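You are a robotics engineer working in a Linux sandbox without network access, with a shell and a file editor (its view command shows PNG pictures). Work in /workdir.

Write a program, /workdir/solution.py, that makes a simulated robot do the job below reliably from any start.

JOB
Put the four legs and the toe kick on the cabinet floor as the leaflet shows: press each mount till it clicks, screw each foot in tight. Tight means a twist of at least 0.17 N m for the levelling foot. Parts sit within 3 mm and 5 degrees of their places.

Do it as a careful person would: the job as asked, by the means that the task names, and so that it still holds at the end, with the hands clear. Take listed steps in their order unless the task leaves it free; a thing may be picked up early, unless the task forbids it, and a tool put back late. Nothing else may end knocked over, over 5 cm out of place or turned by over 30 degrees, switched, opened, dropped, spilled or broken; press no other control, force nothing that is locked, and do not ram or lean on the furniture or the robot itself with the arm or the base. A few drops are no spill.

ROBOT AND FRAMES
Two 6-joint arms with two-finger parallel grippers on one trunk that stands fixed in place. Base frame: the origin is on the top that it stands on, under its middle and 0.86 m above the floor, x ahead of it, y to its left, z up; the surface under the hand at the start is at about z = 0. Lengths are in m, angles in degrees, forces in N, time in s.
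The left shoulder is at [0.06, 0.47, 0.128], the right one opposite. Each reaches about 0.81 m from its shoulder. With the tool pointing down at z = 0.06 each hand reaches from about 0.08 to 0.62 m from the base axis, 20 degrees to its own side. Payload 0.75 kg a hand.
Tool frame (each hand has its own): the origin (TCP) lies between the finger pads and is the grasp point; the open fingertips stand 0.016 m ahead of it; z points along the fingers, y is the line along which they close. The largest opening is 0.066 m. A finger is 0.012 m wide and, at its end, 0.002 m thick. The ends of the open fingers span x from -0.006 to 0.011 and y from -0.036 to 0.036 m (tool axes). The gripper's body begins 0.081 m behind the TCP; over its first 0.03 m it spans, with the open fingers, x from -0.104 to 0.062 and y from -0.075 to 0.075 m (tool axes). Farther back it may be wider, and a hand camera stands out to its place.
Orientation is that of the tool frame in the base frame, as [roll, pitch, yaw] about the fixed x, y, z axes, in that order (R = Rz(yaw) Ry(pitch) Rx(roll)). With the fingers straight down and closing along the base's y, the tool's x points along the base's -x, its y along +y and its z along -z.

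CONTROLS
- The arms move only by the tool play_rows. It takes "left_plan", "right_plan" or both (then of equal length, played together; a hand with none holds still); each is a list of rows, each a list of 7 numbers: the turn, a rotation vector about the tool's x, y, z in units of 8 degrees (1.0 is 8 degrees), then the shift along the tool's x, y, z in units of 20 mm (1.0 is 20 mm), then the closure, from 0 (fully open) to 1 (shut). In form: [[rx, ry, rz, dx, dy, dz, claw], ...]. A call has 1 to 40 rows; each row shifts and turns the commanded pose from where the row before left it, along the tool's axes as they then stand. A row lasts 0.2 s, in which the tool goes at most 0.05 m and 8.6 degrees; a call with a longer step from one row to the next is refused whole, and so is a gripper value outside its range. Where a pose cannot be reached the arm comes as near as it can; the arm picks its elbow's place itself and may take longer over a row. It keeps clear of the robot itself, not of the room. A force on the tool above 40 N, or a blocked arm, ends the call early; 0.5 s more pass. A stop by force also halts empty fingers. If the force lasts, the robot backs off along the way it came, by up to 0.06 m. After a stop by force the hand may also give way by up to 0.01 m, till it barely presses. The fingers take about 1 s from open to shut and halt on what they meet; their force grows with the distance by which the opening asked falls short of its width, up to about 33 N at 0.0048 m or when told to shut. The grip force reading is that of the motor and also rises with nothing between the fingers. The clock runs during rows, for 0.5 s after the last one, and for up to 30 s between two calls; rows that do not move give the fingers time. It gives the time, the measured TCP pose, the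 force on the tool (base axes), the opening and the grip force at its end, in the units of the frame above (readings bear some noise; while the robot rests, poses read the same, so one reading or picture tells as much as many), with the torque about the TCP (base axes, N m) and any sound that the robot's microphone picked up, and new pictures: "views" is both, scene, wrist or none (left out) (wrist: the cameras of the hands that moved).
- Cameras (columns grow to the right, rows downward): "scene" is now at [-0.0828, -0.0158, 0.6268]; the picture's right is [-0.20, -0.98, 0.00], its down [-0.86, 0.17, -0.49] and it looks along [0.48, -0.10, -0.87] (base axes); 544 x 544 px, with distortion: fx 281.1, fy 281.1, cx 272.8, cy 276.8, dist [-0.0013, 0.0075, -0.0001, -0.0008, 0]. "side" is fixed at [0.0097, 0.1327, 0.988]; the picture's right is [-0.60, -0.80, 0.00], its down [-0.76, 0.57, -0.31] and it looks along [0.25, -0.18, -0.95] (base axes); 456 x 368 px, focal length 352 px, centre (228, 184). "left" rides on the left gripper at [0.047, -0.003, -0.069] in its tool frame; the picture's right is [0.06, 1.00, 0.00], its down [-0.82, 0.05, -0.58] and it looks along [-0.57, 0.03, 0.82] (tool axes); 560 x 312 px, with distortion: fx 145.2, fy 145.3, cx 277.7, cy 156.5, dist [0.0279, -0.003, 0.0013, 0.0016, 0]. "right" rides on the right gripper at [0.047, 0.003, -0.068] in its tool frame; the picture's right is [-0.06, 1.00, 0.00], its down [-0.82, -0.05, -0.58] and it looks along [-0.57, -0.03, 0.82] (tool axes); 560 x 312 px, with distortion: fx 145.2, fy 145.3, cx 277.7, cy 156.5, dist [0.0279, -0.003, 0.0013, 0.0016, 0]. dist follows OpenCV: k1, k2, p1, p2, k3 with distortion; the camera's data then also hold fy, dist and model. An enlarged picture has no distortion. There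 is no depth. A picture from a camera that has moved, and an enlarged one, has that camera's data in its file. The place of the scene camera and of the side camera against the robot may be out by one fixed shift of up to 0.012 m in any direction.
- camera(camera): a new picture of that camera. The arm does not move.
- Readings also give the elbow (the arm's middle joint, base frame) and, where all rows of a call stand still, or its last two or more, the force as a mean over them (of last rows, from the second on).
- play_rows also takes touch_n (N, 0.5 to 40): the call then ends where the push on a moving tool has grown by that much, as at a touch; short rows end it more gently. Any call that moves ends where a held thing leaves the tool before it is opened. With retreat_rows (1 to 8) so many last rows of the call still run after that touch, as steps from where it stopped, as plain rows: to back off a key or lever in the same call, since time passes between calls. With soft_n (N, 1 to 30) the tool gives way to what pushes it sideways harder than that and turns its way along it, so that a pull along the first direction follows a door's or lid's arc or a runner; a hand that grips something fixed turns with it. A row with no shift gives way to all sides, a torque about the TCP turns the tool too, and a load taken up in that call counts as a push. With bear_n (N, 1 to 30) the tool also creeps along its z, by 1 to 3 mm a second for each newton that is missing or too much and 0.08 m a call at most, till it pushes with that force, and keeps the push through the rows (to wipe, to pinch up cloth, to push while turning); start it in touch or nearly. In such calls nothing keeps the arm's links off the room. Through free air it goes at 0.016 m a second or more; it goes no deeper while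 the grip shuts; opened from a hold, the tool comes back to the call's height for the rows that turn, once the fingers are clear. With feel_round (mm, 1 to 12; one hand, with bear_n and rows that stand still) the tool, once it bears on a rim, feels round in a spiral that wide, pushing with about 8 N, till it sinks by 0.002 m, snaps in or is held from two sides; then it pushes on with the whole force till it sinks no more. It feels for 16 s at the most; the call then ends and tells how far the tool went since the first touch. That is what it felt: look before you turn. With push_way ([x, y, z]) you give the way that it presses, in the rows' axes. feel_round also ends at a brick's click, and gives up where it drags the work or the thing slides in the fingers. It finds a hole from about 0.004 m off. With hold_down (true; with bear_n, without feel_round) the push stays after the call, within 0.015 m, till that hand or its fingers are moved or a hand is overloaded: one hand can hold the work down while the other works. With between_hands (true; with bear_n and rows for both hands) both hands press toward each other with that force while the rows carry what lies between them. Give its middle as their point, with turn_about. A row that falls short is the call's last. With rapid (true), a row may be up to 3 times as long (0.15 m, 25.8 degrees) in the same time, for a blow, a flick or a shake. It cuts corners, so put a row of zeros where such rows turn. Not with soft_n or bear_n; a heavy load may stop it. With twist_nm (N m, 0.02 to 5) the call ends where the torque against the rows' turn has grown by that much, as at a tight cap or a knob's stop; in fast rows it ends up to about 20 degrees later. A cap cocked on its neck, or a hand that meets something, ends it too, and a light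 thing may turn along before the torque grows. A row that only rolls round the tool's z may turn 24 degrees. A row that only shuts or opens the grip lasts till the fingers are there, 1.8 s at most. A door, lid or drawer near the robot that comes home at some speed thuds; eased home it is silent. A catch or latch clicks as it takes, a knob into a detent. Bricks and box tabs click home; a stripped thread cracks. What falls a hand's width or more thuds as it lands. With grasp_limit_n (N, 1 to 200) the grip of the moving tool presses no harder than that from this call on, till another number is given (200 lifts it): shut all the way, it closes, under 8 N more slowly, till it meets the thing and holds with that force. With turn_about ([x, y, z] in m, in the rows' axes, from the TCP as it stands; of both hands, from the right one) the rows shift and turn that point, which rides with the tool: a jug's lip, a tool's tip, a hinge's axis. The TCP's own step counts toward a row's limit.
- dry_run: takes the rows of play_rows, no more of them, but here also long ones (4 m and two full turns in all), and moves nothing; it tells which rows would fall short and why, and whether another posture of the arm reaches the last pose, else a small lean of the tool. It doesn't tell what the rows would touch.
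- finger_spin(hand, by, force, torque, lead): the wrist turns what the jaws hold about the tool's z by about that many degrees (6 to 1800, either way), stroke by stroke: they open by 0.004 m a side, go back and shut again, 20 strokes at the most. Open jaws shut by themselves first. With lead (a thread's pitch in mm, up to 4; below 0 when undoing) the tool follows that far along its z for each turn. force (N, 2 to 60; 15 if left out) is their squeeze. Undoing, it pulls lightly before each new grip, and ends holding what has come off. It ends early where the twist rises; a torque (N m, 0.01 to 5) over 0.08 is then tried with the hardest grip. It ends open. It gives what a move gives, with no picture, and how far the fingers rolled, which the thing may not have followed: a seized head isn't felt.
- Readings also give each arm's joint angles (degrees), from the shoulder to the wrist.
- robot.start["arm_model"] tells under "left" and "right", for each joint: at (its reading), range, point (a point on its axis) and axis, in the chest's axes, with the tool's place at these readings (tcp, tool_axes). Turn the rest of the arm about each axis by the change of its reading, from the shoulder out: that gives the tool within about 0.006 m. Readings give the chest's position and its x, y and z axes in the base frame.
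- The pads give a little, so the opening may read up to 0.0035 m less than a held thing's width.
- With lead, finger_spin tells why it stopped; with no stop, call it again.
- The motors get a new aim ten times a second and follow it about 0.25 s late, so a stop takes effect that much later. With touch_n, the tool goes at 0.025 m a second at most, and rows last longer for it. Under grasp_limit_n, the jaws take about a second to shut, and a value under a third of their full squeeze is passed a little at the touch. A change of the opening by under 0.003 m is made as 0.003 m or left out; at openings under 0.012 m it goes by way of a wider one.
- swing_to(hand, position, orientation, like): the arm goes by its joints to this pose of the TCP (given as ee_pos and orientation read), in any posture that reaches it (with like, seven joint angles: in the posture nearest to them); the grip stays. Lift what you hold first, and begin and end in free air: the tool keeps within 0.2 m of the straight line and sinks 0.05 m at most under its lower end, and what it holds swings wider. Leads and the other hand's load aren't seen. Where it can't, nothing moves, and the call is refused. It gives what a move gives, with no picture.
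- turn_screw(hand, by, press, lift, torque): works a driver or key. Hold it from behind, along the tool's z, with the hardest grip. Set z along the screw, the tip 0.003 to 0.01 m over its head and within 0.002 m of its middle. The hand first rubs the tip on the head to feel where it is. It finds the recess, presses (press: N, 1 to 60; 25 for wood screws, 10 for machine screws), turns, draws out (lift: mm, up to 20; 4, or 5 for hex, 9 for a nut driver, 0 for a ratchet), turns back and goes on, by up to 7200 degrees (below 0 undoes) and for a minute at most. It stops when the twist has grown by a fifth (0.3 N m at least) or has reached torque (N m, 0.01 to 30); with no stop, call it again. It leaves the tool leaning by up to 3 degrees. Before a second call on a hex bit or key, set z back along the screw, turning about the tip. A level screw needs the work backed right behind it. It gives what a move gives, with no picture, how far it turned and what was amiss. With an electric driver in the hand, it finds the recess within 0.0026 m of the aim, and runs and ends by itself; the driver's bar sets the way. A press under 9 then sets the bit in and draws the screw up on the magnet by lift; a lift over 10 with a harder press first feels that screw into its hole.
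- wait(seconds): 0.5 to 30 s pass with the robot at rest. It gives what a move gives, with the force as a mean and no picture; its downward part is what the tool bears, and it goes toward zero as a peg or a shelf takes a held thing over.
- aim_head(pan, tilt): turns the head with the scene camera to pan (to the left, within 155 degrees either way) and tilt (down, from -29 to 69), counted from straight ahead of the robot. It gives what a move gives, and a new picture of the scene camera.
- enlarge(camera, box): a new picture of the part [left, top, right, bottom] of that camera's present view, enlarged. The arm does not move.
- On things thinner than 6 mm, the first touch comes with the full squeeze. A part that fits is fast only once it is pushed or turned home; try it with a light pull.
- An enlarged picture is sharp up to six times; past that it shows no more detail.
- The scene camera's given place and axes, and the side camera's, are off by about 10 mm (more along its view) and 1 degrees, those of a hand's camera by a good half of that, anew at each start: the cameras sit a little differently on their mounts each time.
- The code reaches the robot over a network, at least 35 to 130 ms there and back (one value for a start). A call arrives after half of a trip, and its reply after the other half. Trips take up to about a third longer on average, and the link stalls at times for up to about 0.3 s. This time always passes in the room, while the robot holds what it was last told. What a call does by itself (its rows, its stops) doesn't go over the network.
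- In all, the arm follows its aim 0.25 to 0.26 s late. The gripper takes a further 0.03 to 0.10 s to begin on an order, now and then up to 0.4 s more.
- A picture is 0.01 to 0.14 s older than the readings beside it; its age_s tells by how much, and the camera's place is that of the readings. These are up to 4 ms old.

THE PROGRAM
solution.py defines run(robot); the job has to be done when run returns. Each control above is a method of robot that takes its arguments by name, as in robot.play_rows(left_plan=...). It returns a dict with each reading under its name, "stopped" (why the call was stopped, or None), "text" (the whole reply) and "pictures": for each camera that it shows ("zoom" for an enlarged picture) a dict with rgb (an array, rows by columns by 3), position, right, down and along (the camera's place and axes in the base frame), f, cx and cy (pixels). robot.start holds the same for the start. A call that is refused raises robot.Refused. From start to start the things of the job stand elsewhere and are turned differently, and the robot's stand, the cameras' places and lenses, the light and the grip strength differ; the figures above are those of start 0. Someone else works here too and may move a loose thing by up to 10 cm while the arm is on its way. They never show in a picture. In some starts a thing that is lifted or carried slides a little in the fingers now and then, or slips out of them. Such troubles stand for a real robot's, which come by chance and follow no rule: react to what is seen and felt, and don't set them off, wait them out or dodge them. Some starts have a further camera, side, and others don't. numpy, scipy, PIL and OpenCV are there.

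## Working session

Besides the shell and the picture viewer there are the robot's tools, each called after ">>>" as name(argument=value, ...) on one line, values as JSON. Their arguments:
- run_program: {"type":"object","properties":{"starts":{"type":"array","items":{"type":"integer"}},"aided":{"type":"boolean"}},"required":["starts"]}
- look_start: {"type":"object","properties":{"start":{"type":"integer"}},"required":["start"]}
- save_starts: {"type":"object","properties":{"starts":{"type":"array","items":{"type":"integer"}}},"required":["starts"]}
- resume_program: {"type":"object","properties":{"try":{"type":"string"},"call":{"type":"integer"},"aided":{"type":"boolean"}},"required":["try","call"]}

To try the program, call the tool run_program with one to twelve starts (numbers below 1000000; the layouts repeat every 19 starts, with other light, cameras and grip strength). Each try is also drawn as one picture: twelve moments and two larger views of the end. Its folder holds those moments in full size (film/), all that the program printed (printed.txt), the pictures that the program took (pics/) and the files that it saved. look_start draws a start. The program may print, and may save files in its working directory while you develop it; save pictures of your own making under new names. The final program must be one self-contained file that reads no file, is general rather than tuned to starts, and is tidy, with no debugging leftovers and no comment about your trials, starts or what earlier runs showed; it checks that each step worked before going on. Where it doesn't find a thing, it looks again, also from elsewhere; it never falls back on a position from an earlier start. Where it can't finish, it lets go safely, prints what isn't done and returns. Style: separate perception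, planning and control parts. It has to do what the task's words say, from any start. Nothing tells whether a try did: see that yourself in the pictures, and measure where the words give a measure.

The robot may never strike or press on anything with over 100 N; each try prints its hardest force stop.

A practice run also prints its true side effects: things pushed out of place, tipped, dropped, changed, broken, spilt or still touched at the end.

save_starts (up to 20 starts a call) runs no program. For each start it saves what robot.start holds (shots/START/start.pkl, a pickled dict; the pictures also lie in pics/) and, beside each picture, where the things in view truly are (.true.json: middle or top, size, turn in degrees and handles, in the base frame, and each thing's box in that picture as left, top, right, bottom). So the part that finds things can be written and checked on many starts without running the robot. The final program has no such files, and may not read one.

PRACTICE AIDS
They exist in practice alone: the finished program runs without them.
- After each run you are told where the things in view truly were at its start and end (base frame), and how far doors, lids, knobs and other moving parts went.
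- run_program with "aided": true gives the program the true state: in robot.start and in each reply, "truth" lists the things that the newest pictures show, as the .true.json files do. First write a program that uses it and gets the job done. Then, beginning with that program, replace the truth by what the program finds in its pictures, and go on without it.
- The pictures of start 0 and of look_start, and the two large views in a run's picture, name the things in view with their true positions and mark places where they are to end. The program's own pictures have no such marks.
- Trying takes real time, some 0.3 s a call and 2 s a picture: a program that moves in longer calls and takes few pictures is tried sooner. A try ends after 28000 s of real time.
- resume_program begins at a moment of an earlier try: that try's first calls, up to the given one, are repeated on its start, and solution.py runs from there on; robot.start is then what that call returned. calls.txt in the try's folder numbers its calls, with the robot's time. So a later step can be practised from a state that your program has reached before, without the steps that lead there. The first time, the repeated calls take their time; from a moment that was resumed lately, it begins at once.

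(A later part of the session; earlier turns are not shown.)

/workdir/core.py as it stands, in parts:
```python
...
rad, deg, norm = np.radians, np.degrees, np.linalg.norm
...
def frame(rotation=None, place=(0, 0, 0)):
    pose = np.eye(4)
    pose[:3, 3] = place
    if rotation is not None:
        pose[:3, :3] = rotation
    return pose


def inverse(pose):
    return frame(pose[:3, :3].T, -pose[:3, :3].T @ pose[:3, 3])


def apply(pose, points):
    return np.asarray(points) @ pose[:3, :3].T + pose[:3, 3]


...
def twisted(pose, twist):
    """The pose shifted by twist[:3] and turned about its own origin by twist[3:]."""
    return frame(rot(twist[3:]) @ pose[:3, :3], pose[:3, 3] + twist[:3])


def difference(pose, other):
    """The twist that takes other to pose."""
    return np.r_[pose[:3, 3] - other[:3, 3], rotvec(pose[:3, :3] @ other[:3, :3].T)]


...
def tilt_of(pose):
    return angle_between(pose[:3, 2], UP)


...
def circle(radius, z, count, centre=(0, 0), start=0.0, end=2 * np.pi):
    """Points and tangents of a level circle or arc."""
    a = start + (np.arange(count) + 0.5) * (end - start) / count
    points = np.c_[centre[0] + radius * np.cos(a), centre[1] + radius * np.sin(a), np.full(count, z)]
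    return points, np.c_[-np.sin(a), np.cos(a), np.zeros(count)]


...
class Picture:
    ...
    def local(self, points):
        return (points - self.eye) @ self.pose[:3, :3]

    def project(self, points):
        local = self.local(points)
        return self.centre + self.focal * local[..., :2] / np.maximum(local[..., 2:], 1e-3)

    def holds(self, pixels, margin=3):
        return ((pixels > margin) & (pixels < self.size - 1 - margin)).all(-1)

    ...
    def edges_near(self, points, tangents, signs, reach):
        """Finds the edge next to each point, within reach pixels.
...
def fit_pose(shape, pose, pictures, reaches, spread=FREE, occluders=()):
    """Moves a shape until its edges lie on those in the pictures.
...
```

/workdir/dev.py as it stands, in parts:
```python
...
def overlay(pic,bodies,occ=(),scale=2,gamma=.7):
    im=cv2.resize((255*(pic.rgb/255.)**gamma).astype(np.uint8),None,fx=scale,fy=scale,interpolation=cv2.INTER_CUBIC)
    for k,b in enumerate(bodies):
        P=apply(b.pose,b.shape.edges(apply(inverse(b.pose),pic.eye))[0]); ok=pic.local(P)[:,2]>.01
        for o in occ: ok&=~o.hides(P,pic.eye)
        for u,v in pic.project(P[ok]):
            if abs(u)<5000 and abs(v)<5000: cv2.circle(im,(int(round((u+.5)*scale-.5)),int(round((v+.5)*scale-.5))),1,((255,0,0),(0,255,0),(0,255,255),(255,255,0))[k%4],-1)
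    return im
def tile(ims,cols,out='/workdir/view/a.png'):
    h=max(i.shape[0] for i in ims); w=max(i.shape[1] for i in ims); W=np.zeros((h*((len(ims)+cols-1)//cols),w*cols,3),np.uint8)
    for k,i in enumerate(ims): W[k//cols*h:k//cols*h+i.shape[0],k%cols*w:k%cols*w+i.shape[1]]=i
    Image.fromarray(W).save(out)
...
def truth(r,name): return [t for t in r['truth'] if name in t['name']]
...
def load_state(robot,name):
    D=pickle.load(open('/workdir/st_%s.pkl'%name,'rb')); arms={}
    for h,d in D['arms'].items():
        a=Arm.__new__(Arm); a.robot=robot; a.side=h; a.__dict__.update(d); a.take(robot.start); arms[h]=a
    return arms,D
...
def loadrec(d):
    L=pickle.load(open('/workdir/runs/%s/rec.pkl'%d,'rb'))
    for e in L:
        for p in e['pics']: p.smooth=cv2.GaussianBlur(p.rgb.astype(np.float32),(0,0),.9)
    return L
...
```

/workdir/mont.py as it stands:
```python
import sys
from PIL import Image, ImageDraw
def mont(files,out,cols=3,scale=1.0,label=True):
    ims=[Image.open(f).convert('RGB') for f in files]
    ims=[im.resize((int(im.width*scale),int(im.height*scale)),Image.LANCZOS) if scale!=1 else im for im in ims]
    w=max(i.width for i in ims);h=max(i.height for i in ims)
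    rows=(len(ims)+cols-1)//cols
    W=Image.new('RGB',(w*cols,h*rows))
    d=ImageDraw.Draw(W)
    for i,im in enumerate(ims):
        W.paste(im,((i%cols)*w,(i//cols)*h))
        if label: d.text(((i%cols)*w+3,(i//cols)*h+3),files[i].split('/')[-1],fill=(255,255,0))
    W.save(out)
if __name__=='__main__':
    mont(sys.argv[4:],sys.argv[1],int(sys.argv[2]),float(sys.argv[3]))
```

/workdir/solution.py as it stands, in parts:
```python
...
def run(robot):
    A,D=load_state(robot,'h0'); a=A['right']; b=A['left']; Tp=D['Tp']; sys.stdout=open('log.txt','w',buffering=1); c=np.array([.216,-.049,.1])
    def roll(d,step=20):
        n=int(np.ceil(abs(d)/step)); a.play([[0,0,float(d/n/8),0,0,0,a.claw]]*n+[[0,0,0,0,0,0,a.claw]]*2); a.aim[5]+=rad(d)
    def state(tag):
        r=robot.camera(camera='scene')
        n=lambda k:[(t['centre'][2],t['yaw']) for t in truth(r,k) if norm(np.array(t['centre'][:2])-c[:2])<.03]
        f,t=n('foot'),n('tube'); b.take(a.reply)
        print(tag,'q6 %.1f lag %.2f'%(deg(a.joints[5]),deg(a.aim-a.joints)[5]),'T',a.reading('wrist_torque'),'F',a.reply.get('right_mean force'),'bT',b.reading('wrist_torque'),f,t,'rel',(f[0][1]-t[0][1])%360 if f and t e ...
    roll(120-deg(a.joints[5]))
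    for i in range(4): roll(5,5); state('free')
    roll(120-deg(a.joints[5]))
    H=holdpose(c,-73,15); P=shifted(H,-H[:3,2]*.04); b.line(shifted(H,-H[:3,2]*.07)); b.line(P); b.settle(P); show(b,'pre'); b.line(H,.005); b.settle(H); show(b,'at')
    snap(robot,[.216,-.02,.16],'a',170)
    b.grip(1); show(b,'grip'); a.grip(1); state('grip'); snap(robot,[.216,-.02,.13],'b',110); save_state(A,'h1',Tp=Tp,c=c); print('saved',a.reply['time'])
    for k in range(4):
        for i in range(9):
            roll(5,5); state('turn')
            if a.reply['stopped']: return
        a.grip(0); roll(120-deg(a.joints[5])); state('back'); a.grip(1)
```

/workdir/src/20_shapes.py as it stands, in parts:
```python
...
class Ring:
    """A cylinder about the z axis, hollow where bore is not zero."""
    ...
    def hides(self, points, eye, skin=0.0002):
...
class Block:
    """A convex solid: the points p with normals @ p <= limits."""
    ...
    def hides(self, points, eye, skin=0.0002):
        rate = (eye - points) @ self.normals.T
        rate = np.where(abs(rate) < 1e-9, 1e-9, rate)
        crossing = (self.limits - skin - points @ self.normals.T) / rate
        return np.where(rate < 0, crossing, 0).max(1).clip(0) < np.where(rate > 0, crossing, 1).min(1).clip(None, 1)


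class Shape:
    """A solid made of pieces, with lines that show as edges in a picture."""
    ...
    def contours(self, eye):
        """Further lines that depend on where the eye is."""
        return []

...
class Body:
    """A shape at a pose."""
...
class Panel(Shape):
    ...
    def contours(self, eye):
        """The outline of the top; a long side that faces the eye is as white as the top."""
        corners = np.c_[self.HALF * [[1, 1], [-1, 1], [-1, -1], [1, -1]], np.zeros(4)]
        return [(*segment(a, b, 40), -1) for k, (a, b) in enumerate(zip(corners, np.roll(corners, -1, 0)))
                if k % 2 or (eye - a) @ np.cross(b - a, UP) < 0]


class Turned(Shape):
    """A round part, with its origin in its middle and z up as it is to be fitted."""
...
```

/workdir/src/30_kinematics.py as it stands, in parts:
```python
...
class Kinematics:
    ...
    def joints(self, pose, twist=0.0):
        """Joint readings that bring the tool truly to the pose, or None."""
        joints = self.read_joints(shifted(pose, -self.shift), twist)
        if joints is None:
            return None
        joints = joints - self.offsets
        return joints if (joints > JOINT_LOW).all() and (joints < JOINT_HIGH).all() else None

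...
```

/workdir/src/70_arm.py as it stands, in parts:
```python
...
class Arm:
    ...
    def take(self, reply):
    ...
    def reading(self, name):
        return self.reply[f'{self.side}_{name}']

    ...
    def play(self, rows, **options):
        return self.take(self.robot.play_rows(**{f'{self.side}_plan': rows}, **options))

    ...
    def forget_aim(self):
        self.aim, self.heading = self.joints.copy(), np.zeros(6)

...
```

View /workdir/view/a.png

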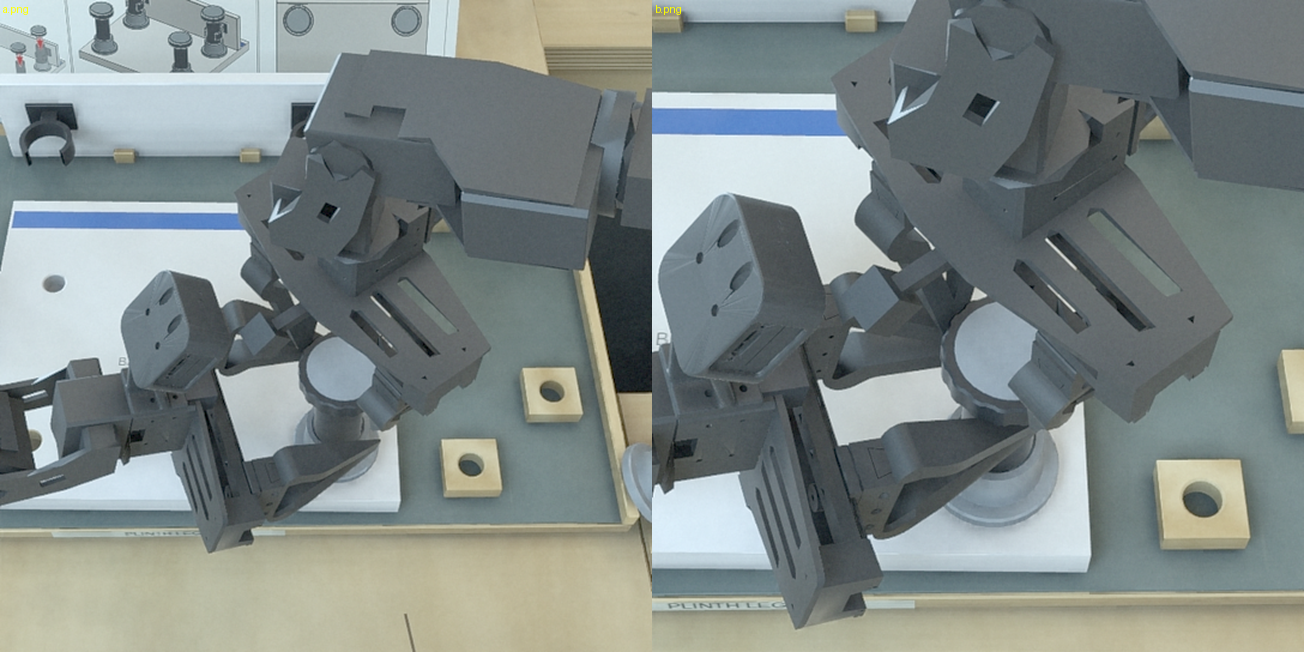

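```bash
cd /workdir; sed -i 's/H=holdpose(c,-73,15); P/H=holdpose(c,-73,10,.091,.007); P/; s/for k in range(4):/for k in range(2):/; s/for i in range(9):/for i in range(14):/; s/roll(5,5); state(.turn.)/roll(1 if k==0 else 3,5); state("turn")/; s/for i in range(4): roll(5,5); state(.free.)/for i in range(2): roll(5,5); state("free")/' solution.py; grep -n "holdpose\|roll(1 if" solution.py | cut -c1-120
```

```text
15:    H=holdpose(c,-73,10,.091,.007); P=shifted(H,-H[:3,2]*.04); b.line(shifted(H,-H[:3,2]*.07)); b.line(P); b.settle(P
20:            roll(1 if k==0 else 3,5); state("turn")
```

>>> resume_program(try="020_start11", call=441, aided=true)

```text
start 11: the program ran to its end; ended at 552 s after 92 calls; force stops 0; side effects: plinth leg2 is still touched; plinth foot2 is still touched; picture: runs/022_start11/film.png
truly, at the start (base frame, m): cabinet floor panel middle [0.291, 0.06, 0.023], turned -90.0 degrees; leg tube middle [0.297, 0.234, 0.054], turned -9.0 degrees; leg tube middle [0.364, -0.138, 0.054], turned -1.0 degrees; leg tube middle [0.342, 0.32, 0.054], turned -77.0 degrees; leg tube middle [0.402, -0.204, 0.054], turned -52.0 degrees; toe kick middle [0.462, 0.06, 0.054], turned -90.0 degrees; leg mount middle [0.171, 0.257, 0.034], turned -13.0 degrees; levelling foot middle [0.419, 0.257, 0.032], turned -90.0 degrees; leg mount middle [0.203, -0.137, 0.035], turned -90.0 degrees; levelling foot middle [0.419, -0.137, 0.032], turned -90.0 degrees; leg mount middle [0.257, 0.318, 0.035], turned -90.0 degrees; levelling foot middle [0.473, 0.318, 0.032], turned -90.0 degrees; leg mount middle [0.191, -0.257, 0.024], turned -153.0 degrees; levelling foot middle [0.473, -0.198, 0.032], turned -90.0 degrees; plinth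 legs kit board middle [0.335, 0.06, 0.018], turned -90.0 degrees; plinth legs leaflet middle [0.621, 0.054, 0.133], turned -90.0 degrees
truly, at the end (base frame, m): cabinet floor panel middle [0.293, 0.055, 0.023], turned -93.0 degrees; leg tube middle [0.297, 0.234, 0.054], turned -9.0 degrees; leg tube middle [0.208, -0.042, 0.079], turned 1.0 degrees; leg tube middle [0.342, 0.32, 0.054], turned -77.0 degrees; leg tube middle [0.402, -0.204, 0.054], turned -52.0 degrees; toe kick middle [0.462, 0.06, 0.054], turned -90.0 degrees; leg mount middle [0.171, 0.257, 0.034], turned -13.0 degrees; levelling foot middle [0.419, 0.257, 0.032], turned -90.0 degrees; leg mount middle [0.208, -0.041, 0.041], turned -143.0 degrees; levelling foot middle [0.208, -0.043, 0.116], turned -71.0 degrees; leg mount middle [0.257, 0.318, 0.035], turned -90.0 degrees; levelling foot middle [0.473, 0.318, 0.032], turned -90.0 degrees; leg mount middle [0.191, -0.26, 0.024], turned -152.0 degrees; levelling foot middle [0.473, -0.198, 0.032], turned -90.0 degrees; plinth legs kit board middle [0.335, 0.06, 0.018], turned -90.0 degrees; plinth legs leaflet middle [0.621, 0.054, 0.133], turned -90.0 degrees
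```

```bash
cd /workdir; cut -c1-200 runs/022_start11/log.txt; cd runs/022_start11; python ../../mont.py /workdir/view/a.png 2 1.0 a.png b.png
```

```text
free q6 124.9 lag 0.27 T [-0.03, 0.04, 0.05] F [1.11, 3.19, 1.49] bT [0.09, -0.03, -0.01] [(0.114, -20.0)] [(0.078, 53.0)] rel 287.0  
free q6 130.0 lag 0.18 T [0.09, 0.0, 0.08] F [0.78, 1.74, 0.58] bT [0.05, 0.01, 0.01] [(0.114, -20.0)] [(0.078, 53.0)] rel 287.0  
pre t 492.2 p [202.15  -5.04  99.83] z [ 16.5  -53.95] F [-0.9, -1.3, 1.3] [-0.11, -0.1, 0.04] gap 0.066 0.0 None {'stops so far': '1, the hardest at 40 N'}
at t 500.8 p [213.69 -42.52  93.06] z [ 16.04 -54.09] F [0.2, 3.3, -1.0] [-0.16, -0.01, -0.03] gap 0.066 0.0 None {'stops so far': '1, the hardest at 40 N'}
grip t 502.8 p [215.07 -42.81  93.96] z [ 16.06 -54.1 ] F [-1.5, 2.3, -0.4] [-0.12, -0.04, 0.07] gap 0.0285 33.3 None {'stops so far': '1, the hardest at 40 N'}
grip q6 120.2 lag 0.03 T [0.04, 0.12, 0.08] F [0.8, 1.32, 1.41] bT [-0.15, -0.06, -0.07] [(0.115, -21.0)] [(0.078, 52.0)] rel 287.0  
saved 504.5
turn q6 120.3 lag 0.88 T [0.19, 0.07, 0.44] F [0.06, -2.46, 0.37] bT [-0.19, -0.06, -0.3] [(0.115, -21.0)] [(0.078, 52.0)] rel 287.0  
turn q6 121.2 lag 0.95 T [0.05, 0.09, 0.58] F [1.1, 0.65, 1.69] bT [-0.18, -0.04, -0.42] [(0.115, -22.0)] [(0.078, 51.0)] rel 287.0  
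turn q6 122.1 lag 1.09 T [0.13, 0.11, 0.59] F [-0.14, -2.32, 0.1] bT [-0.13, -0.05, -0.39] [(0.115, -22.0)] [(0.078, 50.0)] rel 288.0  
turn q6 122.8 lag 1.39 T [0.07, 0.12, 0.64] F [1.48, 1.49, 1.91] bT [-0.18, -0.02, -0.42] [(0.115, -23.0)] [(0.078, 49.0)] rel 288.0  
turn q6 124.1 lag 1.10 T [0.04, 0.15, 0.65] F [1.68, 1.45, 2.26] bT [-0.15, -0.07, -0.5] [(0.115, -24.0)] [(0.078, 48.0)] rel 288.0  
turn q6 125.2 lag 0.98 T [0.13, 0.13, 0.71] F [0.38, -2.57, 0.59] bT [-0.18, -0.07, -0.49] [(0.115, -25.0)] [(0.078, 47.0)] rel 288.0  
turn q6 125.9 lag 1.29 T [0.02, 0.2, 0.72] F [1.6, 1.27, 1.9] bT [-0.16, -0.09, -0.48] [(0.115, -26.0)] [(0.078, 47.0)] rel 287.0  
turn q6 126.7 lag 1.50 T [0.14, -0.13, 0.73] F [0.77, -1.03, 0.06] bT [-0.14, -0.06, -0.59] [(0.115, -27.0)] [(0.078, 46.0)] rel 287.0  
turn q6 127.7 lag 1.51 T [0.17, -0.12, 0.73] F [1.03, -0.78, 1.01] bT [-0.12, -0.09, -0.52] [(0.115, -28.0)] [(0.078, 45.0)] rel 287.0  
turn q6 129.1 lag 1.07 T [0.03, 0.17, 0.64] F [0.78, -0.7, 0.91] bT [-0.19, -0.18, -0.49] [(0.115, -29.0)] [(0.078, 43.0)] rel 288.0  
turn q6 129.9 lag 1.31 T [0.14, -0.06, 0.63] F [0.37, -2.27, 0.2] bT [-0.17, -0.12, -0.46] [(0.115, -30.0)] [(0.079, 43.0)] rel 287.0  
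turn q6 130.9 lag 1.27 T [0.12, 0.21, 0.71] F [1.03, 0.29, 1.45] bT [-0.15, -0.18, -0.55] [(0.115, -31.0)] [(0.079, 42.0)] rel 287.0  
turn q6 132.6 lag 0.63 T [-0.03, 0.13, 0.39] F [0.16, 0.56, 1.53] bT [-0.1, -0.22, -0.31] [(0.115, -33.0)] [(0.079, 40.0)] rel 287.0  
turn q6 133.6 lag 0.63 T [0.01, 0.14, 0.44] F [0.59, 0.62, 1.51] bT [-0.13, -0.19, -0.35] [(0.115, -34.0)] [(0.079, 39.0)] rel 287.0  
back q6 120.4 lag -0.54 T [0.08, -0.12, -0.08] F [-1.19, -1.6, -0.11] bT [0.02, -0.11, -0.07] [(0.115, -33.0)] [(0.079, 39.0)] rel 288.0  
turn q6 122.1 lag 0.82 T [-0.08, 0.21, 0.55] F [2.2, 4.65, 3.18] bT [-0.11, -0.17, -0.36] [(0.115, -35.0)] [(0.079, 37.0)] rel 288.0  
turn q6 124.7 lag 1.15 T [-0.05, 0.23, 0.6] F [2.17, 4.67, 2.77] bT [-0.14, -0.18, -0.44] [(0.115, -38.0)] [(0.078, 35.0)] rel 287.0  
turn q6 127.8 lag 1.13 T [-0.08, 0.15, 0.71] F [2.14, 5.4, 3.27] bT [-0.13, -0.17, -0.54] [(0.115, -41.0)] [(0.078, 32.0)] rel 287.0  
turn q6 131.0 lag 0.86 T [-0.11, 0.15, 0.46] F [2.03, 7.84, 3.79] bT [-0.09, -0.2, -0.38] [(0.115, -44.0)] [(0.078, 29.0)] rel 287.0  
turn q6 133.9 lag 1.03 T [0.28, 0.16, 0.56] F [0.74, 2.45, 0.45] bT [-0.09, -0.23, -0.46] [(0.115, -47.0)] [(0.079, 26.0)] rel 287.0  
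turn q6 136.8 lag 1.13 T [0.26, 0.15, 0.59] F [1.03, 3.01, 0.46] bT [-0.05, -0.19, -0.48] [(0.115, -49.0)] [(0.079, 23.0)] rel 288.0  
turn q6 139.7 lag 1.20 T [0.33, 0.16, 0.64] F [0.16, 1.95, 0.06] bT [-0.02, -0.11, -0.53] [(0.115, -52.0)] [(0.079, 20.0)] rel 288.0  
turn q6 142.7 lag 1.19 T [0.31, 0.2, 0.73] F [0.42, 4.4, 0.68] bT [-0.13, -0.18, -0.55] [(0.115, -55.0)] [(0.079, 17.0)] rel 288.0  
turn q6 145.4 lag 1.48 T [0.3, 0.22, 0.77] F [0.35, 4.01, 0.79] bT [-0.14, -0.25, -0.6] [(0.115, -58.0)] [(0.079, 14.0)] rel 288.0  
turn q6 148.2 lag 1.67 T [0.31, 0.28, 0.78] F [0.05, 3.75, 0.54] bT [-0.1, -0.26, -0.6] [(0.115, -61.0)] [(0.079, 12.0)] rel 287.0  
turn q6 150.9 lag 1.97 T [0.49, 0.28, 0.85] F [-0.67, 0.62, -0.04] bT [-0.1, -0.33, -0.67] [(0.116, -64.0)] [(0.079, 9.0)] rel 287.0  
turn q6 154.3 lag 1.63 T [0.02, 0.35, 0.72] F [1.03, 6.65, 3.26] bT [-0.18, -0.4, -0.64] [(0.116, -66.0)] [(0.079, 6.0)] rel 288.0  
turn q6 157.6 lag 1.34 T [0.02, 0.38, 0.75] F [1.07, 6.85, 2.74] bT [-0.17, -0.38, -0.61] [(0.116, -70.0)] [(0.079, 3.0)] rel 287.0  
turn q6 160.4 lag 1.48 T [0.3, 0.45, 0.77] F [-0.74, 2.23, -0.06] bT [-0.1, -0.34, -0.6] [(0.116, -72.0)] [(0.079, 0.0)] rel 288.0  
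back q6 120.2 lag -0.41 T [-0.02, -0.07, -0.05] F [-0.21, 2.46, 1.81] bT [-0.11, -0.01, -0.05] [(0.116, -72.0)] [(0.08, 1.0)] rel 287.0  
```

```bash
cd /workdir
cat > solution.py <<'E'
import sys; sys.path.insert(0,'/workdir')
from dev import *
def run(robot):
    A,D=load_state(robot,'h1'); a=A['right']; b=A['left']; Tp=D['Tp']; sys.stdout=open('log.txt','w',buffering=1); c=np.array([.212,-.045,.1]); a.forget_aim()
    def roll(d,step=20,**o):
        n=int(np.ceil(abs(d)/step)); a.play([[0,0,float(d/n/8),0,0,0,a.claw]]*n+[[0,0,0,0,0,0,a.claw]]*2,**o); a.aim[5]+=rad(d)
    def state(tag):
        r=robot.camera(camera='scene')
        n=lambda k:[(t['centre'][2],t['yaw']) for t in truth(r,k) if norm(np.array(t['centre'][:2])-c[:2])<.03]
        f,t=n('foot'),n('tube'); b.take(a.reply)
        print(tag,'q6 %.1f lag %.2f'%(deg(a.joints[5]),deg(a.aim-a.joints)[5]),'T',a.reading('wrist_torque')[2],'bT',b.reading('wrist_torque')[2],f,t,'rel',(f[0][1]-t[0][1])%360 if f and t else '',a.reply.get('heard',''),a.reply['stopped'] or '')
    for d in [-.5]*6+[-2,-2,-5,-5,-10,-10]: roll(d); state('undo')
    for d in [5]*4+[2]*10: roll(d); state('redo')
    for d in [-1,-1,-1,-2,-30]: roll(d); state('undo')
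    roll(60,4,twist_nm=.25); state('twist'); print(a.reply['text'][:900])
    roll(0.001); state('rest')
    a.take(robot.wait(seconds=.5)); state('wait'); print(a.reply['text'][:900])
E
```

```text
(no output)
```

>>> resume_program(try="022_start11", call=533, aided=true)

```text
start 11: the program ran to its end; ended at 600 s after 68 calls; force stops 0; side effects: plinth leg2 is still touched; plinth foot2 is still touched; picture: runs/023_start11/film.png
truly, at the start (base frame, m): cabinet floor panel middle [0.291, 0.06, 0.023], turned -90.0 degrees; leg tube middle [0.297, 0.234, 0.054], turned -9.0 degrees; leg tube middle [0.364, -0.138, 0.054], turned -1.0 degrees; leg tube middle [0.342, 0.32, 0.054], turned -77.0 degrees; leg tube middle [0.402, -0.204, 0.054], turned -52.0 degrees; toe kick middle [0.462, 0.06, 0.054], turned -90.0 degrees; leg mount middle [0.171, 0.257, 0.034], turned -13.0 degrees; levelling foot middle [0.419, 0.257, 0.032], turned -90.0 degrees; leg mount middle [0.203, -0.137, 0.035], turned -90.0 degrees; levelling foot middle [0.419, -0.137, 0.032], turned -90.0 degrees; leg mount middle [0.257, 0.318, 0.035], turned -90.0 degrees; levelling foot middle [0.473, 0.318, 0.032], turned -90.0 degrees; leg mount middle [0.191, -0.257, 0.024], turned -153.0 degrees; levelling foot middle [0.473, -0.198, 0.032], turned -90.0 degrees; plinth legs kit board middle [0.335, 0.06, 0.018], turned -90.0 degrees; plinth legs leaflet middle [0.621, 0.054, 0.133], turned -90.0 degrees
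truly, at the end (base frame, m): cabinet floor panel middle [0.293, 0.055, 0.023], turned -93.0 degrees; leg tube middle [0.297, 0.234, 0.054], turned -9.0 degrees; leg tube middle [0.208, -0.042, 0.079], turned 0.0 degrees; leg tube middle [0.342, 0.32, 0.054], turned -77.0 degrees; leg tube middle [0.402, -0.204, 0.054], turned -52.0 degrees; toe kick middle [0.462, 0.06, 0.054], turned -90.0 degrees; leg mount middle [0.171, 0.257, 0.034], turned -13.0 degrees; levelling foot middle [0.419, 0.257, 0.032], turned -90.0 degrees; leg mount middle [0.207, -0.041, 0.041], turned -143.0 degrees; levelling foot middle [0.208, -0.042, 0.116], turned -66.0 degrees; leg mount middle [0.257, 0.318, 0.035], turned -90.0 degrees; levelling foot middle [0.473, 0.318, 0.032], turned -90.0 degrees; leg mount middle [0.191, -0.26, 0.024], turned -152.0 degrees; levelling foot middle [0.473, -0.198, 0.032], turned -90.0 degrees; plinth legs kit board middle [0.335, 0.06, 0.018], turned -90.0 degrees; plinth legs leaflet middle [0.621, 0.054, 0.133], turned -90.0 degrees
```

```bash
cd /workdir; cut -c1-260 runs/023_start11/log.txt
```

```text
undo q6 120.1 lag -0.40 T -0.32 bT 0.19 [(0.116, -71.0)] [(0.079, 1.0)] rel 288.0  
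undo q6 119.7 lag -0.55 T -0.41 bT 0.3 [(0.116, -71.0)] [(0.079, 1.0)] rel 288.0  
undo q6 119.3 lag -0.65 T -0.42 bT 0.27 [(0.116, -71.0)] [(0.079, 1.0)] rel 288.0  
undo q6 119.0 lag -0.85 T -0.42 bT 0.28 [(0.116, -70.0)] [(0.079, 1.0)] rel 289.0  
undo q6 118.5 lag -0.80 T -0.39 bT 0.28 [(0.115, -70.0)] [(0.079, 1.0)] rel 289.0  
undo q6 118.0 lag -0.83 T -0.43 bT 0.27 [(0.115, -69.0)] [(0.079, 1.0)] rel 290.0  
undo q6 116.2 lag -1.05 T -0.48 bT 0.28 [(0.115, -68.0)] [(0.079, 1.0)] rel 291.0  
undo q6 114.1 lag -0.96 T -0.44 bT 0.25 [(0.116, -65.0)] [(0.079, 1.0)] rel 294.0  
undo q6 108.8 lag -0.66 T -0.41 bT 0.18 [(0.116, -60.0)] [(0.079, 1.0)] rel 299.0  
undo q6 103.7 lag -0.54 T -0.34 bT 0.17 [(0.116, -55.0)] [(0.079, 1.0)] rel 304.0  
undo q6 93.6 lag -0.41 T -0.22 bT 0.13 [(0.116, -45.0)] [(0.079, 1.0)] rel 314.0  
undo q6 83.5 lag -0.32 T -0.17 bT 0.12 [(0.116, -35.0)] [(0.08, 1.0)] rel 324.0  
redo q6 87.6 lag 0.58 T 0.08 bT 0.07 [(0.116, -39.0)] [(0.08, 1.0)] rel 320.0  
redo q6 92.6 lag 0.59 T 0.11 bT -0.01 [(0.116, -44.0)] [(0.08, 1.0)] rel 315.0  
redo q6 97.2 lag 0.92 T 0.14 bT -0.08 [(0.116, -49.0)] [(0.08, 1.0)] rel 310.0  
redo q6 102.4 lag 0.79 T 0.18 bT -0.09 [(0.116, -54.0)] [(0.08, 1.0)] rel 305.0  
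redo q6 104.4 lag 0.80 T 0.24 bT -0.1 [(0.116, -56.0)] [(0.079, 1.0)] rel 303.0  
redo q6 106.1 lag 1.04 T 0.29 bT -0.16 [(0.116, -57.0)] [(0.079, 1.0)] rel 302.0  
redo q6 108.2 lag 0.95 T 0.31 bT -0.19 [(0.116, -59.0)] [(0.08, 1.0)] rel 300.0  
redo q6 110.3 lag 0.90 T 0.32 bT -0.2 [(0.116, -61.0)] [(0.079, 1.0)] rel 298.0  
redo q6 112.2 lag 0.97 T 0.34 bT -0.21 [(0.116, -63.0)] [(0.079, 1.0)] rel 296.0  
redo q6 114.1 lag 1.10 T 0.41 bT -0.27 [(0.116, -65.0)] [(0.079, 1.0)] rel 294.0  
redo q6 116.2 lag 0.97 T 0.39 bT -0.25 [(0.116, -67.0)] [(0.079, 1.0)] rel 292.0  
redo q6 118.0 lag 1.18 T 0.43 bT -0.26 [(0.116, -69.0)] [(0.079, 1.0)] rel 290.0  
redo q6 120.0 lag 1.18 T 0.42 bT -0.23 [(0.116, -71.0)] [(0.079, 1.0)] rel 288.0  
redo q6 121.5 lag 1.65 T 0.7 bT -0.5 [(0.116, -73.0)] [(0.079, 0.0)] rel 287.0  
undo q6 121.6 lag 0.54 T 0.2 bT -0.25 [(0.115, -73.0)] [(0.079, 0.0)] rel 287.0  
undo q6 121.4 lag -0.25 T -0.23 bT 0.11 [(0.115, -72.0)] [(0.079, 0.0)] rel 288.0  
undo q6 121.0 lag -0.85 T -0.4 bT 0.23 [(0.115, -72.0)] [(0.079, 0.0)] rel 288.0  
undo q6 119.1 lag -0.92 T -0.43 bT 0.26 [(0.115, -70.0)] [(0.079, 0.0)] rel 290.0  
undo q6 88.4 lag -0.20 T -0.18 bT 0.09 [(0.116, -39.0)] [(0.079, 0.0)] rel 321.0  
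twist q6 115.2 lag 32.98 T -0.36 bT 0.28 [(0.116, -66.0)] [(0.08, 0.0)] rel 294.0  stopped in row 8 (right hand): the torque grew by the amount asked; the commanded pose is now the measured one
time: 597.0
left_ee_pos: [0.2129, -0.0465, 0.0887]
left_orientation: [-177.6, 78.8, 108.3]
left_ft_force: [-0.2, 1.6, 0.3]
left_wrist_torque: [-0.12, -0.08, 0.28]
left_finger_gap: 0.0253
left_grasp_force: 33.2
left_joint angles: [73.1, 24.1, 0.0, 122.3, -1.6, -45.1, 1.3]
left_elbow: [0.1108, 0.3009, 0.378]
right_ee_pos: [0.2114, -0.0481, 0.1362]
right_orientation: [-179.0, 0.5, 135.1]
right_ft_force: [0.9, 4.5, 3.5]
right_wrist_torque: [-0.23, 0.06, -0.36]
right_finger_gap: 0.0505
right_grasp_force: 32.8
right_joint angles: [70.2, 19.6, 0.0, 80.8, 0.0, 80.6, 115.1]
right_elbow: [0.1132, -0.3221, 0.391]
right joints allow a turn about the tool's z of: [60.0, -290.0]
chest position: [0.0, -0.0, 0.128]
chest axes: [[1.0, 0.0, 0.0], [0.0, 1.0, 0.0], [0.0, 0.0, 1.0]]
head pan, tilt: [-0.1, 58.0]
stops so far: 1, the hardest at 40 N
stopped in row 8 (right hand): the torque grew by the amount 
rest q6 115.2 lag 32.98 T -0.33 bT 0.26 [(0.116, -66.0)] [(0.079, 0.0)] rel 294.0  
wait q6 115.1 lag 33.04 T -0.34 bT 0.22 [(0.116, -66.0)] [(0.079, 0.0)] rel 294.0  
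time: 599.6
left_ee_pos: [0.2129, -0.0465, 0.0885]
left_orientation: [-177.5, 78.7, 108.3]
left_ft_force: [-0.8, 0.7, -0.4]
left_mean force: [-0.52, 0.69, -0.1]
left_wrist_torque: [-0.02, -0.08, 0.22]
left_finger_gap: 0.0253
left_grasp_force: 33.2
left_joint angles: [73.1, 24.1, 0.0, 122.3, -1.6, -45.1, 1.3]
left_elbow: [0.1108, 0.3009, 0.378]
right_ee_pos: [0.2114, -0.0481, 0.1361]
right_orientation: [-179.0, 0.4, 135.1]
right_ft_force: [0.6, 4.1, 2.1]
right_mean force: [0.91, 3.74, 2.31]
right_wrist_torque: [-0.25, 0.09, -0.34]
right_finger_gap: 0.0505
right_grasp_force: 32.3
right_joint angles: [70.2, 19.6, 0.0, 80.9, 0.1, 80.5, 115.1]
right_elbow: [0.1132, -0.3221, 0.391]
chest position: [0.0, -0.0, 0.128]
chest axes: [[1.0, 0.0, 0.0], [0.0, 1.0, 0.0], [0.0, 0.0, 1.0]]
head pan, tilt: [-0.1, 58.0]
stops so far: 1, the hardest at 40 N
```

```bash
cd /workdir
cat > t2.py <<'E'
from dev import *
import sys
ims=[]
for run,tags in (('018_start11',('grip','over')),('013_start11',None)):
    L=loadrec(run); print(run,[(e['tag'],e['side'],round(e['gap'],4)) for e in L])
L=loadrec('018_start11'); F=loadrec('013_start11')
sel=[L[0],L[2],L[3],L[4],L[6],L[7]]+F[:3]
tile([overlay(e['pics'][1],[],scale=1,gamma=.55) for e in sel],3)
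E
python t2.py
```

```text
018_start11 [('hover', 'right', 0.066), ('grip', 'right', 0.0385), ('over', 'right', 0.0385), ('mount', 'right', 0.066), ('hover', 'right', 0.066), ('grip', 'right', 0.0288), ('over', 'right', 0.0288), ('tube', 'right', 0.0658), ('hover', 'left', 0.066), ('grip', 'left', 0.0385), ('over', 'left', 0.0385), ('mount', 'left', 0.066), ('hover', 'left', 0.066), ('grip', 'left', 0.0285), ('over', 'left', 0.0285), ('tube', 'left', 0.066), ('kick', 'left', 0.066), ('kick', 'left', 0.066), ('kick', 'left', 0.066)]
013_start11 [('tube', 'right', 0.0655), ('hover', 'right', 0.0655), ('down', 'right', 0.0655), ('grip', 'right', 0.05), ('up', 'right', 0.05), ('over', 'right', 0.05), ('in', 'right', 0.05), ('spin0', 'right', 0.066), ('spin1', 'right', 0.066), ('spin2', 'right', 0.0655)]
```

View /workdir/view/a.png

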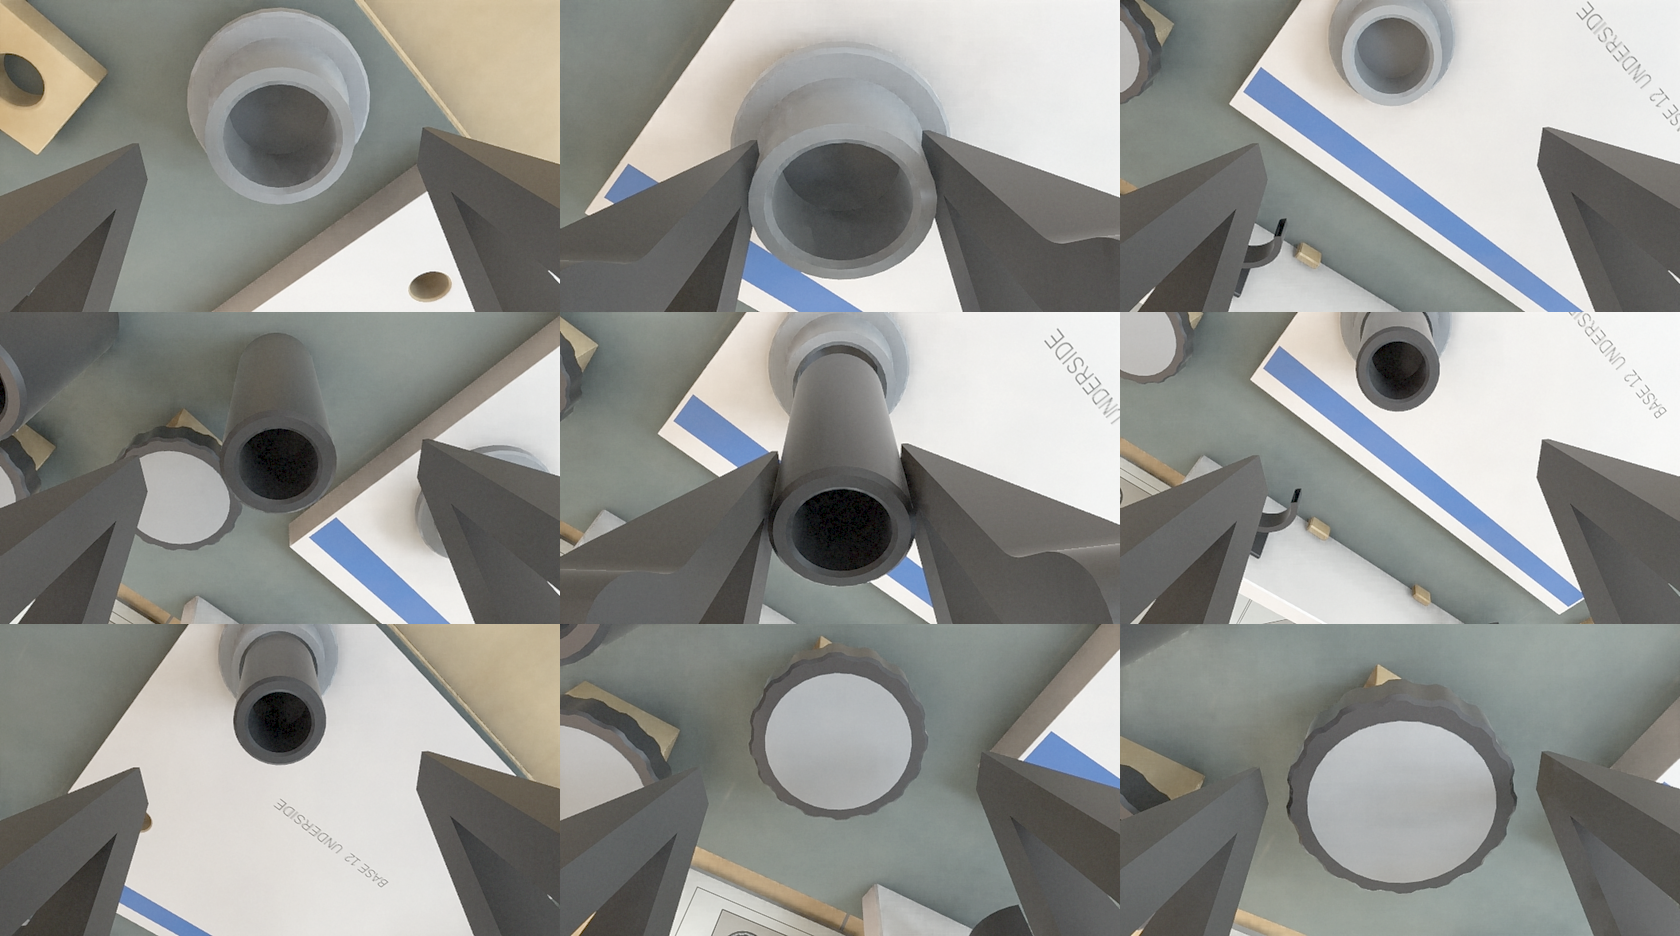

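```bash
cd /workdir; cat >> src/20_shapes.py <<'E'
E
cat > t3.py <<'E'
from dev import *
import sys
def fingers(pose,gap):
    out=[]
    for s in (1,-1):
        N=[[0,0,1],[0,-s,-.075],[0,s,.42],[1,0,.36],[-1,0,.36],[0,0,-1]]
        g=gap/2-.001
        Lm=[.017,-g-.075*.016,gap/2+.003+.42*.016,.0095+.36*.016,.0045+.36*.016,.06]
        out.append(Body(Shape('f',[Block(N,Lm)]),pose))
    return out
L=loadrec('018_start11'); F=loadrec('013_start11'); M=loadrec('011_start11'); T=loadrec('012_start11')
def mk(kind,x):
    if kind=='mount': return Turned('mount',[Ring(.0075,-.0195,x[1]-.0005),Ring(x[0],x[1],x[2]),Ring(x[3],x[2],x[4],x[5])],[(x[0],x[1]),(x[0],x[2]),(x[3],x[4]),(x[5],.0195)])
    if kind=='tube': return Turned('tube',[Ring(x[0],-x[1],x[1],x[2])],[(x[0],-x[1]),(x[0],x[1]),(x[2],.04)])
    if kind=='foot': return Turned('foot',[Ring(.009,-.016,x[1]),Ring(x[0],x[1],x[2])],[(x[0],x[1]),(x[0],x[2]),(x[3],.016)])
sets={'mount':([.028,-.009,-.003,.02025,.0185,.016],[(L[0],[.203,-.137,.0345]),(L[8],[.257,.318,.0345]),(L[3],[.336,-.04,.041]),(L[11],[.336,.16,.041]),(L[1],[.203,-.137,.0345]),(L[9],[.257,.318,.0345]),(L[2],None),(L[10],None)]),
'tube':([.015,.039,.0097],[(L[4],[.364,-.138,.054]),(L[12],[.297,.234,.054]),(L[5],[.364,-.138,.054]),(L[13],[.297,.234,.054]),(L[6],None),(L[14],None)]),
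'foot':([.0255,.004,.015,.022],[(F[1],[.419,-.137,.032]),(F[2],[.419,-.137,.032]),(F[3],[.419,-.137,.032]),(F[4],None),(F[5],None)])}
off={'mount':.0185,'tube':.032,'foot':.022}
ims=[]
for kind,(x,S) in sets.items():
    x=np.array(x); poses=[frame(None,p if p is not None else e['pose'][:3,3]-[0,0,off[kind]]) for e,p in S]; x0=x.copy()
    spreads=[np.r_[.005,.005,.0004 if p is not None else .003,.03,.03,.01] for e,p in S]; pri=[p.copy() for p in poses]
    for it,reach in enumerate([.004,.002,.001,.001,.0007,.0007]):
        sh=mk(kind,x); obs=[]
        for k,(e,_) in enumerate(S):
            pic=e['pics'][1]; occ=fingers(e['pose'],e['gap'])
            if it<2: poses[k]=fit_pose(sh,pri[k] if it==0 else poses[k],[pic],(reach,reach/2),spreads[k],occ)[0]; continue
            eye=apply(inverse(poses[k]),pic.eye); lines=sh.lines+sh.contours(eye); counts=[len(l[0]) for l in lines]
            P=np.concatenate([l[0] for l in lines]); Tn=np.concatenate([l[1] for l in lines]); W=apply(poses[k],P)
            ok=~sh.hides(P,eye)&pic.holds(pic.project(W))
            for o in occ: ok&=~o.hides(W,pic.eye)
            sc=pic.focal/np.median(pic.local(W)[:,2]); px,ac,st=pic.edges_near(W[ok],Tn[ok]@poses[k][:3,:3].T,np.zeros(ok.sum()),max(int(reach*sc),2))
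            obs.append((pic,ok,px,ac,np.clip((st-.04)/.12,0,1),counts,eye))
        if it<2: continue
        def pts(x,counts,eye):
            sh=mk(kind,x); lines=sh.lines+sh.contours(eye); out=[]
            for l,c,j in zip(lines,counts,range(99)):
                p=l[0]
                if j<len(sh.lines): out.append(circle(norm(p[0,:2]),p[0,2],c)[0])
                else: out.append(p[0]+(p[-1]-p[0])*np.linspace(0,1,c)[:,None])
            return np.concatenate(out)
        def res(v):
            r=[(v[:len(x)]-x0)/.003]
            for k,(pic,ok,px,ac,w,counts,eye) in enumerate(obs):
                Tk=twisted(poses[k],v[len(x)+6*k:len(x)+6*k+6]); r.append(((pic.project(apply(Tk,pts(v[:len(x)],counts,eye)[ok]))-px)*ac).sum(1)*np.sqrt(w)/.7); r.append(3*difference(Tk,pri[k])/spreads[k])
            return np.concatenate(r)
        v=least_squares(res,np.r_[x,np.zeros(6*len(S))],loss='cauchy',x_scale=1e-3,max_nfev=15).x
        poses=[twisted(poses[k],v[len(x)+6*k:len(x)+6*k+6]) for k in range(len(S))]; x=v[:len(x)]
    print(kind,x*1000)
    for k,(e,p) in enumerate(S): print('   ',e['tag'],poses[k][:3,3]*1000,round(tilt_of(poses[k]),1),apply(inverse(e['pose']),poses[k][:3,3])*1000)
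    for k in (0,len(S)-2): ims.append(overlay(S[k][0]['pics'][1],[Body(mk(kind,x),poses[k])],fingers(S[k][0]['pose'],S[k][0]['gap']),scale=2.5,gamma=.55)[:,350:1050])
tile(ims[::2]+ims[1::2],3); Image.open('view/a.png').resize((1680,1248)).save('view/a.png')
E
time python t3.py
```

```text
mount [28.12 -8.93 -4.13 20.15 18.73 16.41]
    hover [ 203.5  -136.53   34.34] 0.6 [-0.42 -0.09 48.36]
    hover [258.03 317.86  34.81] 0.7 [-0.62  0.53 47.86]
    mount [335.85 -40.    40.97] 1.2 [  0.6   -1.93 121.51]
    mount [335.73 157.9   41.01] 0.7 [ -2.32   0.49 120.45]
    grip [ 203.08 -135.74   34.61] 0.4 [-1.82  0.05 18.26]
    grip [258.21 316.8   35.12] 0.7 [-0.98 -0.03 17.36]
    over [336.37 -37.12  51.78] 0.2 [-1.98  0.03 18.45]
    over [337.76 157.72  55.56] 2.4 [-2.35 -0.37 18.49]
tube [14.76 39.53 10.01]
    hover [ 364.5  -137.84   53.1 ] 0.6 [-0.32 -0.97 62.54]
    hover [297.37 233.99  53.99] 0.4 [-0.96  0.11 62.05]
    grip [ 365.05 -137.75   53.91] 0.5 [ 0.01 -0.19 32.86]
    grip [296.39 233.32  54.03] 0.4 [-0.8  -0.03 30.37]
    over [336.76 -40.04 105.27] 0.4 [ 0.2   0.12 32.82]
    over [337.46 159.23 106.41] 0.5 [-0.83  0.04 30.38]
foot [25.2   1.86 14.75 21.07]
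    hover [ 419.46 -136.56   32.01] 0.6 [-0.46 -0.31 57.22]
    down [ 419.72 -136.45   31.89] 0.2 [-0.2  -0.07 22.03]
    grip [ 419.58 -136.94   32.11] 0.2 [ 0.16 -0.17 22.2 ]
    up [ 419.78 -140.42  166.91] 1.4 [ 0.14 -0.14 22.19]
    over [210.82 -39.86 139.78] 0.6 [ 0.35 -0.18 22.03]
real	0m24.692s
user	0m35.:00s
sys	0m0.320s
```

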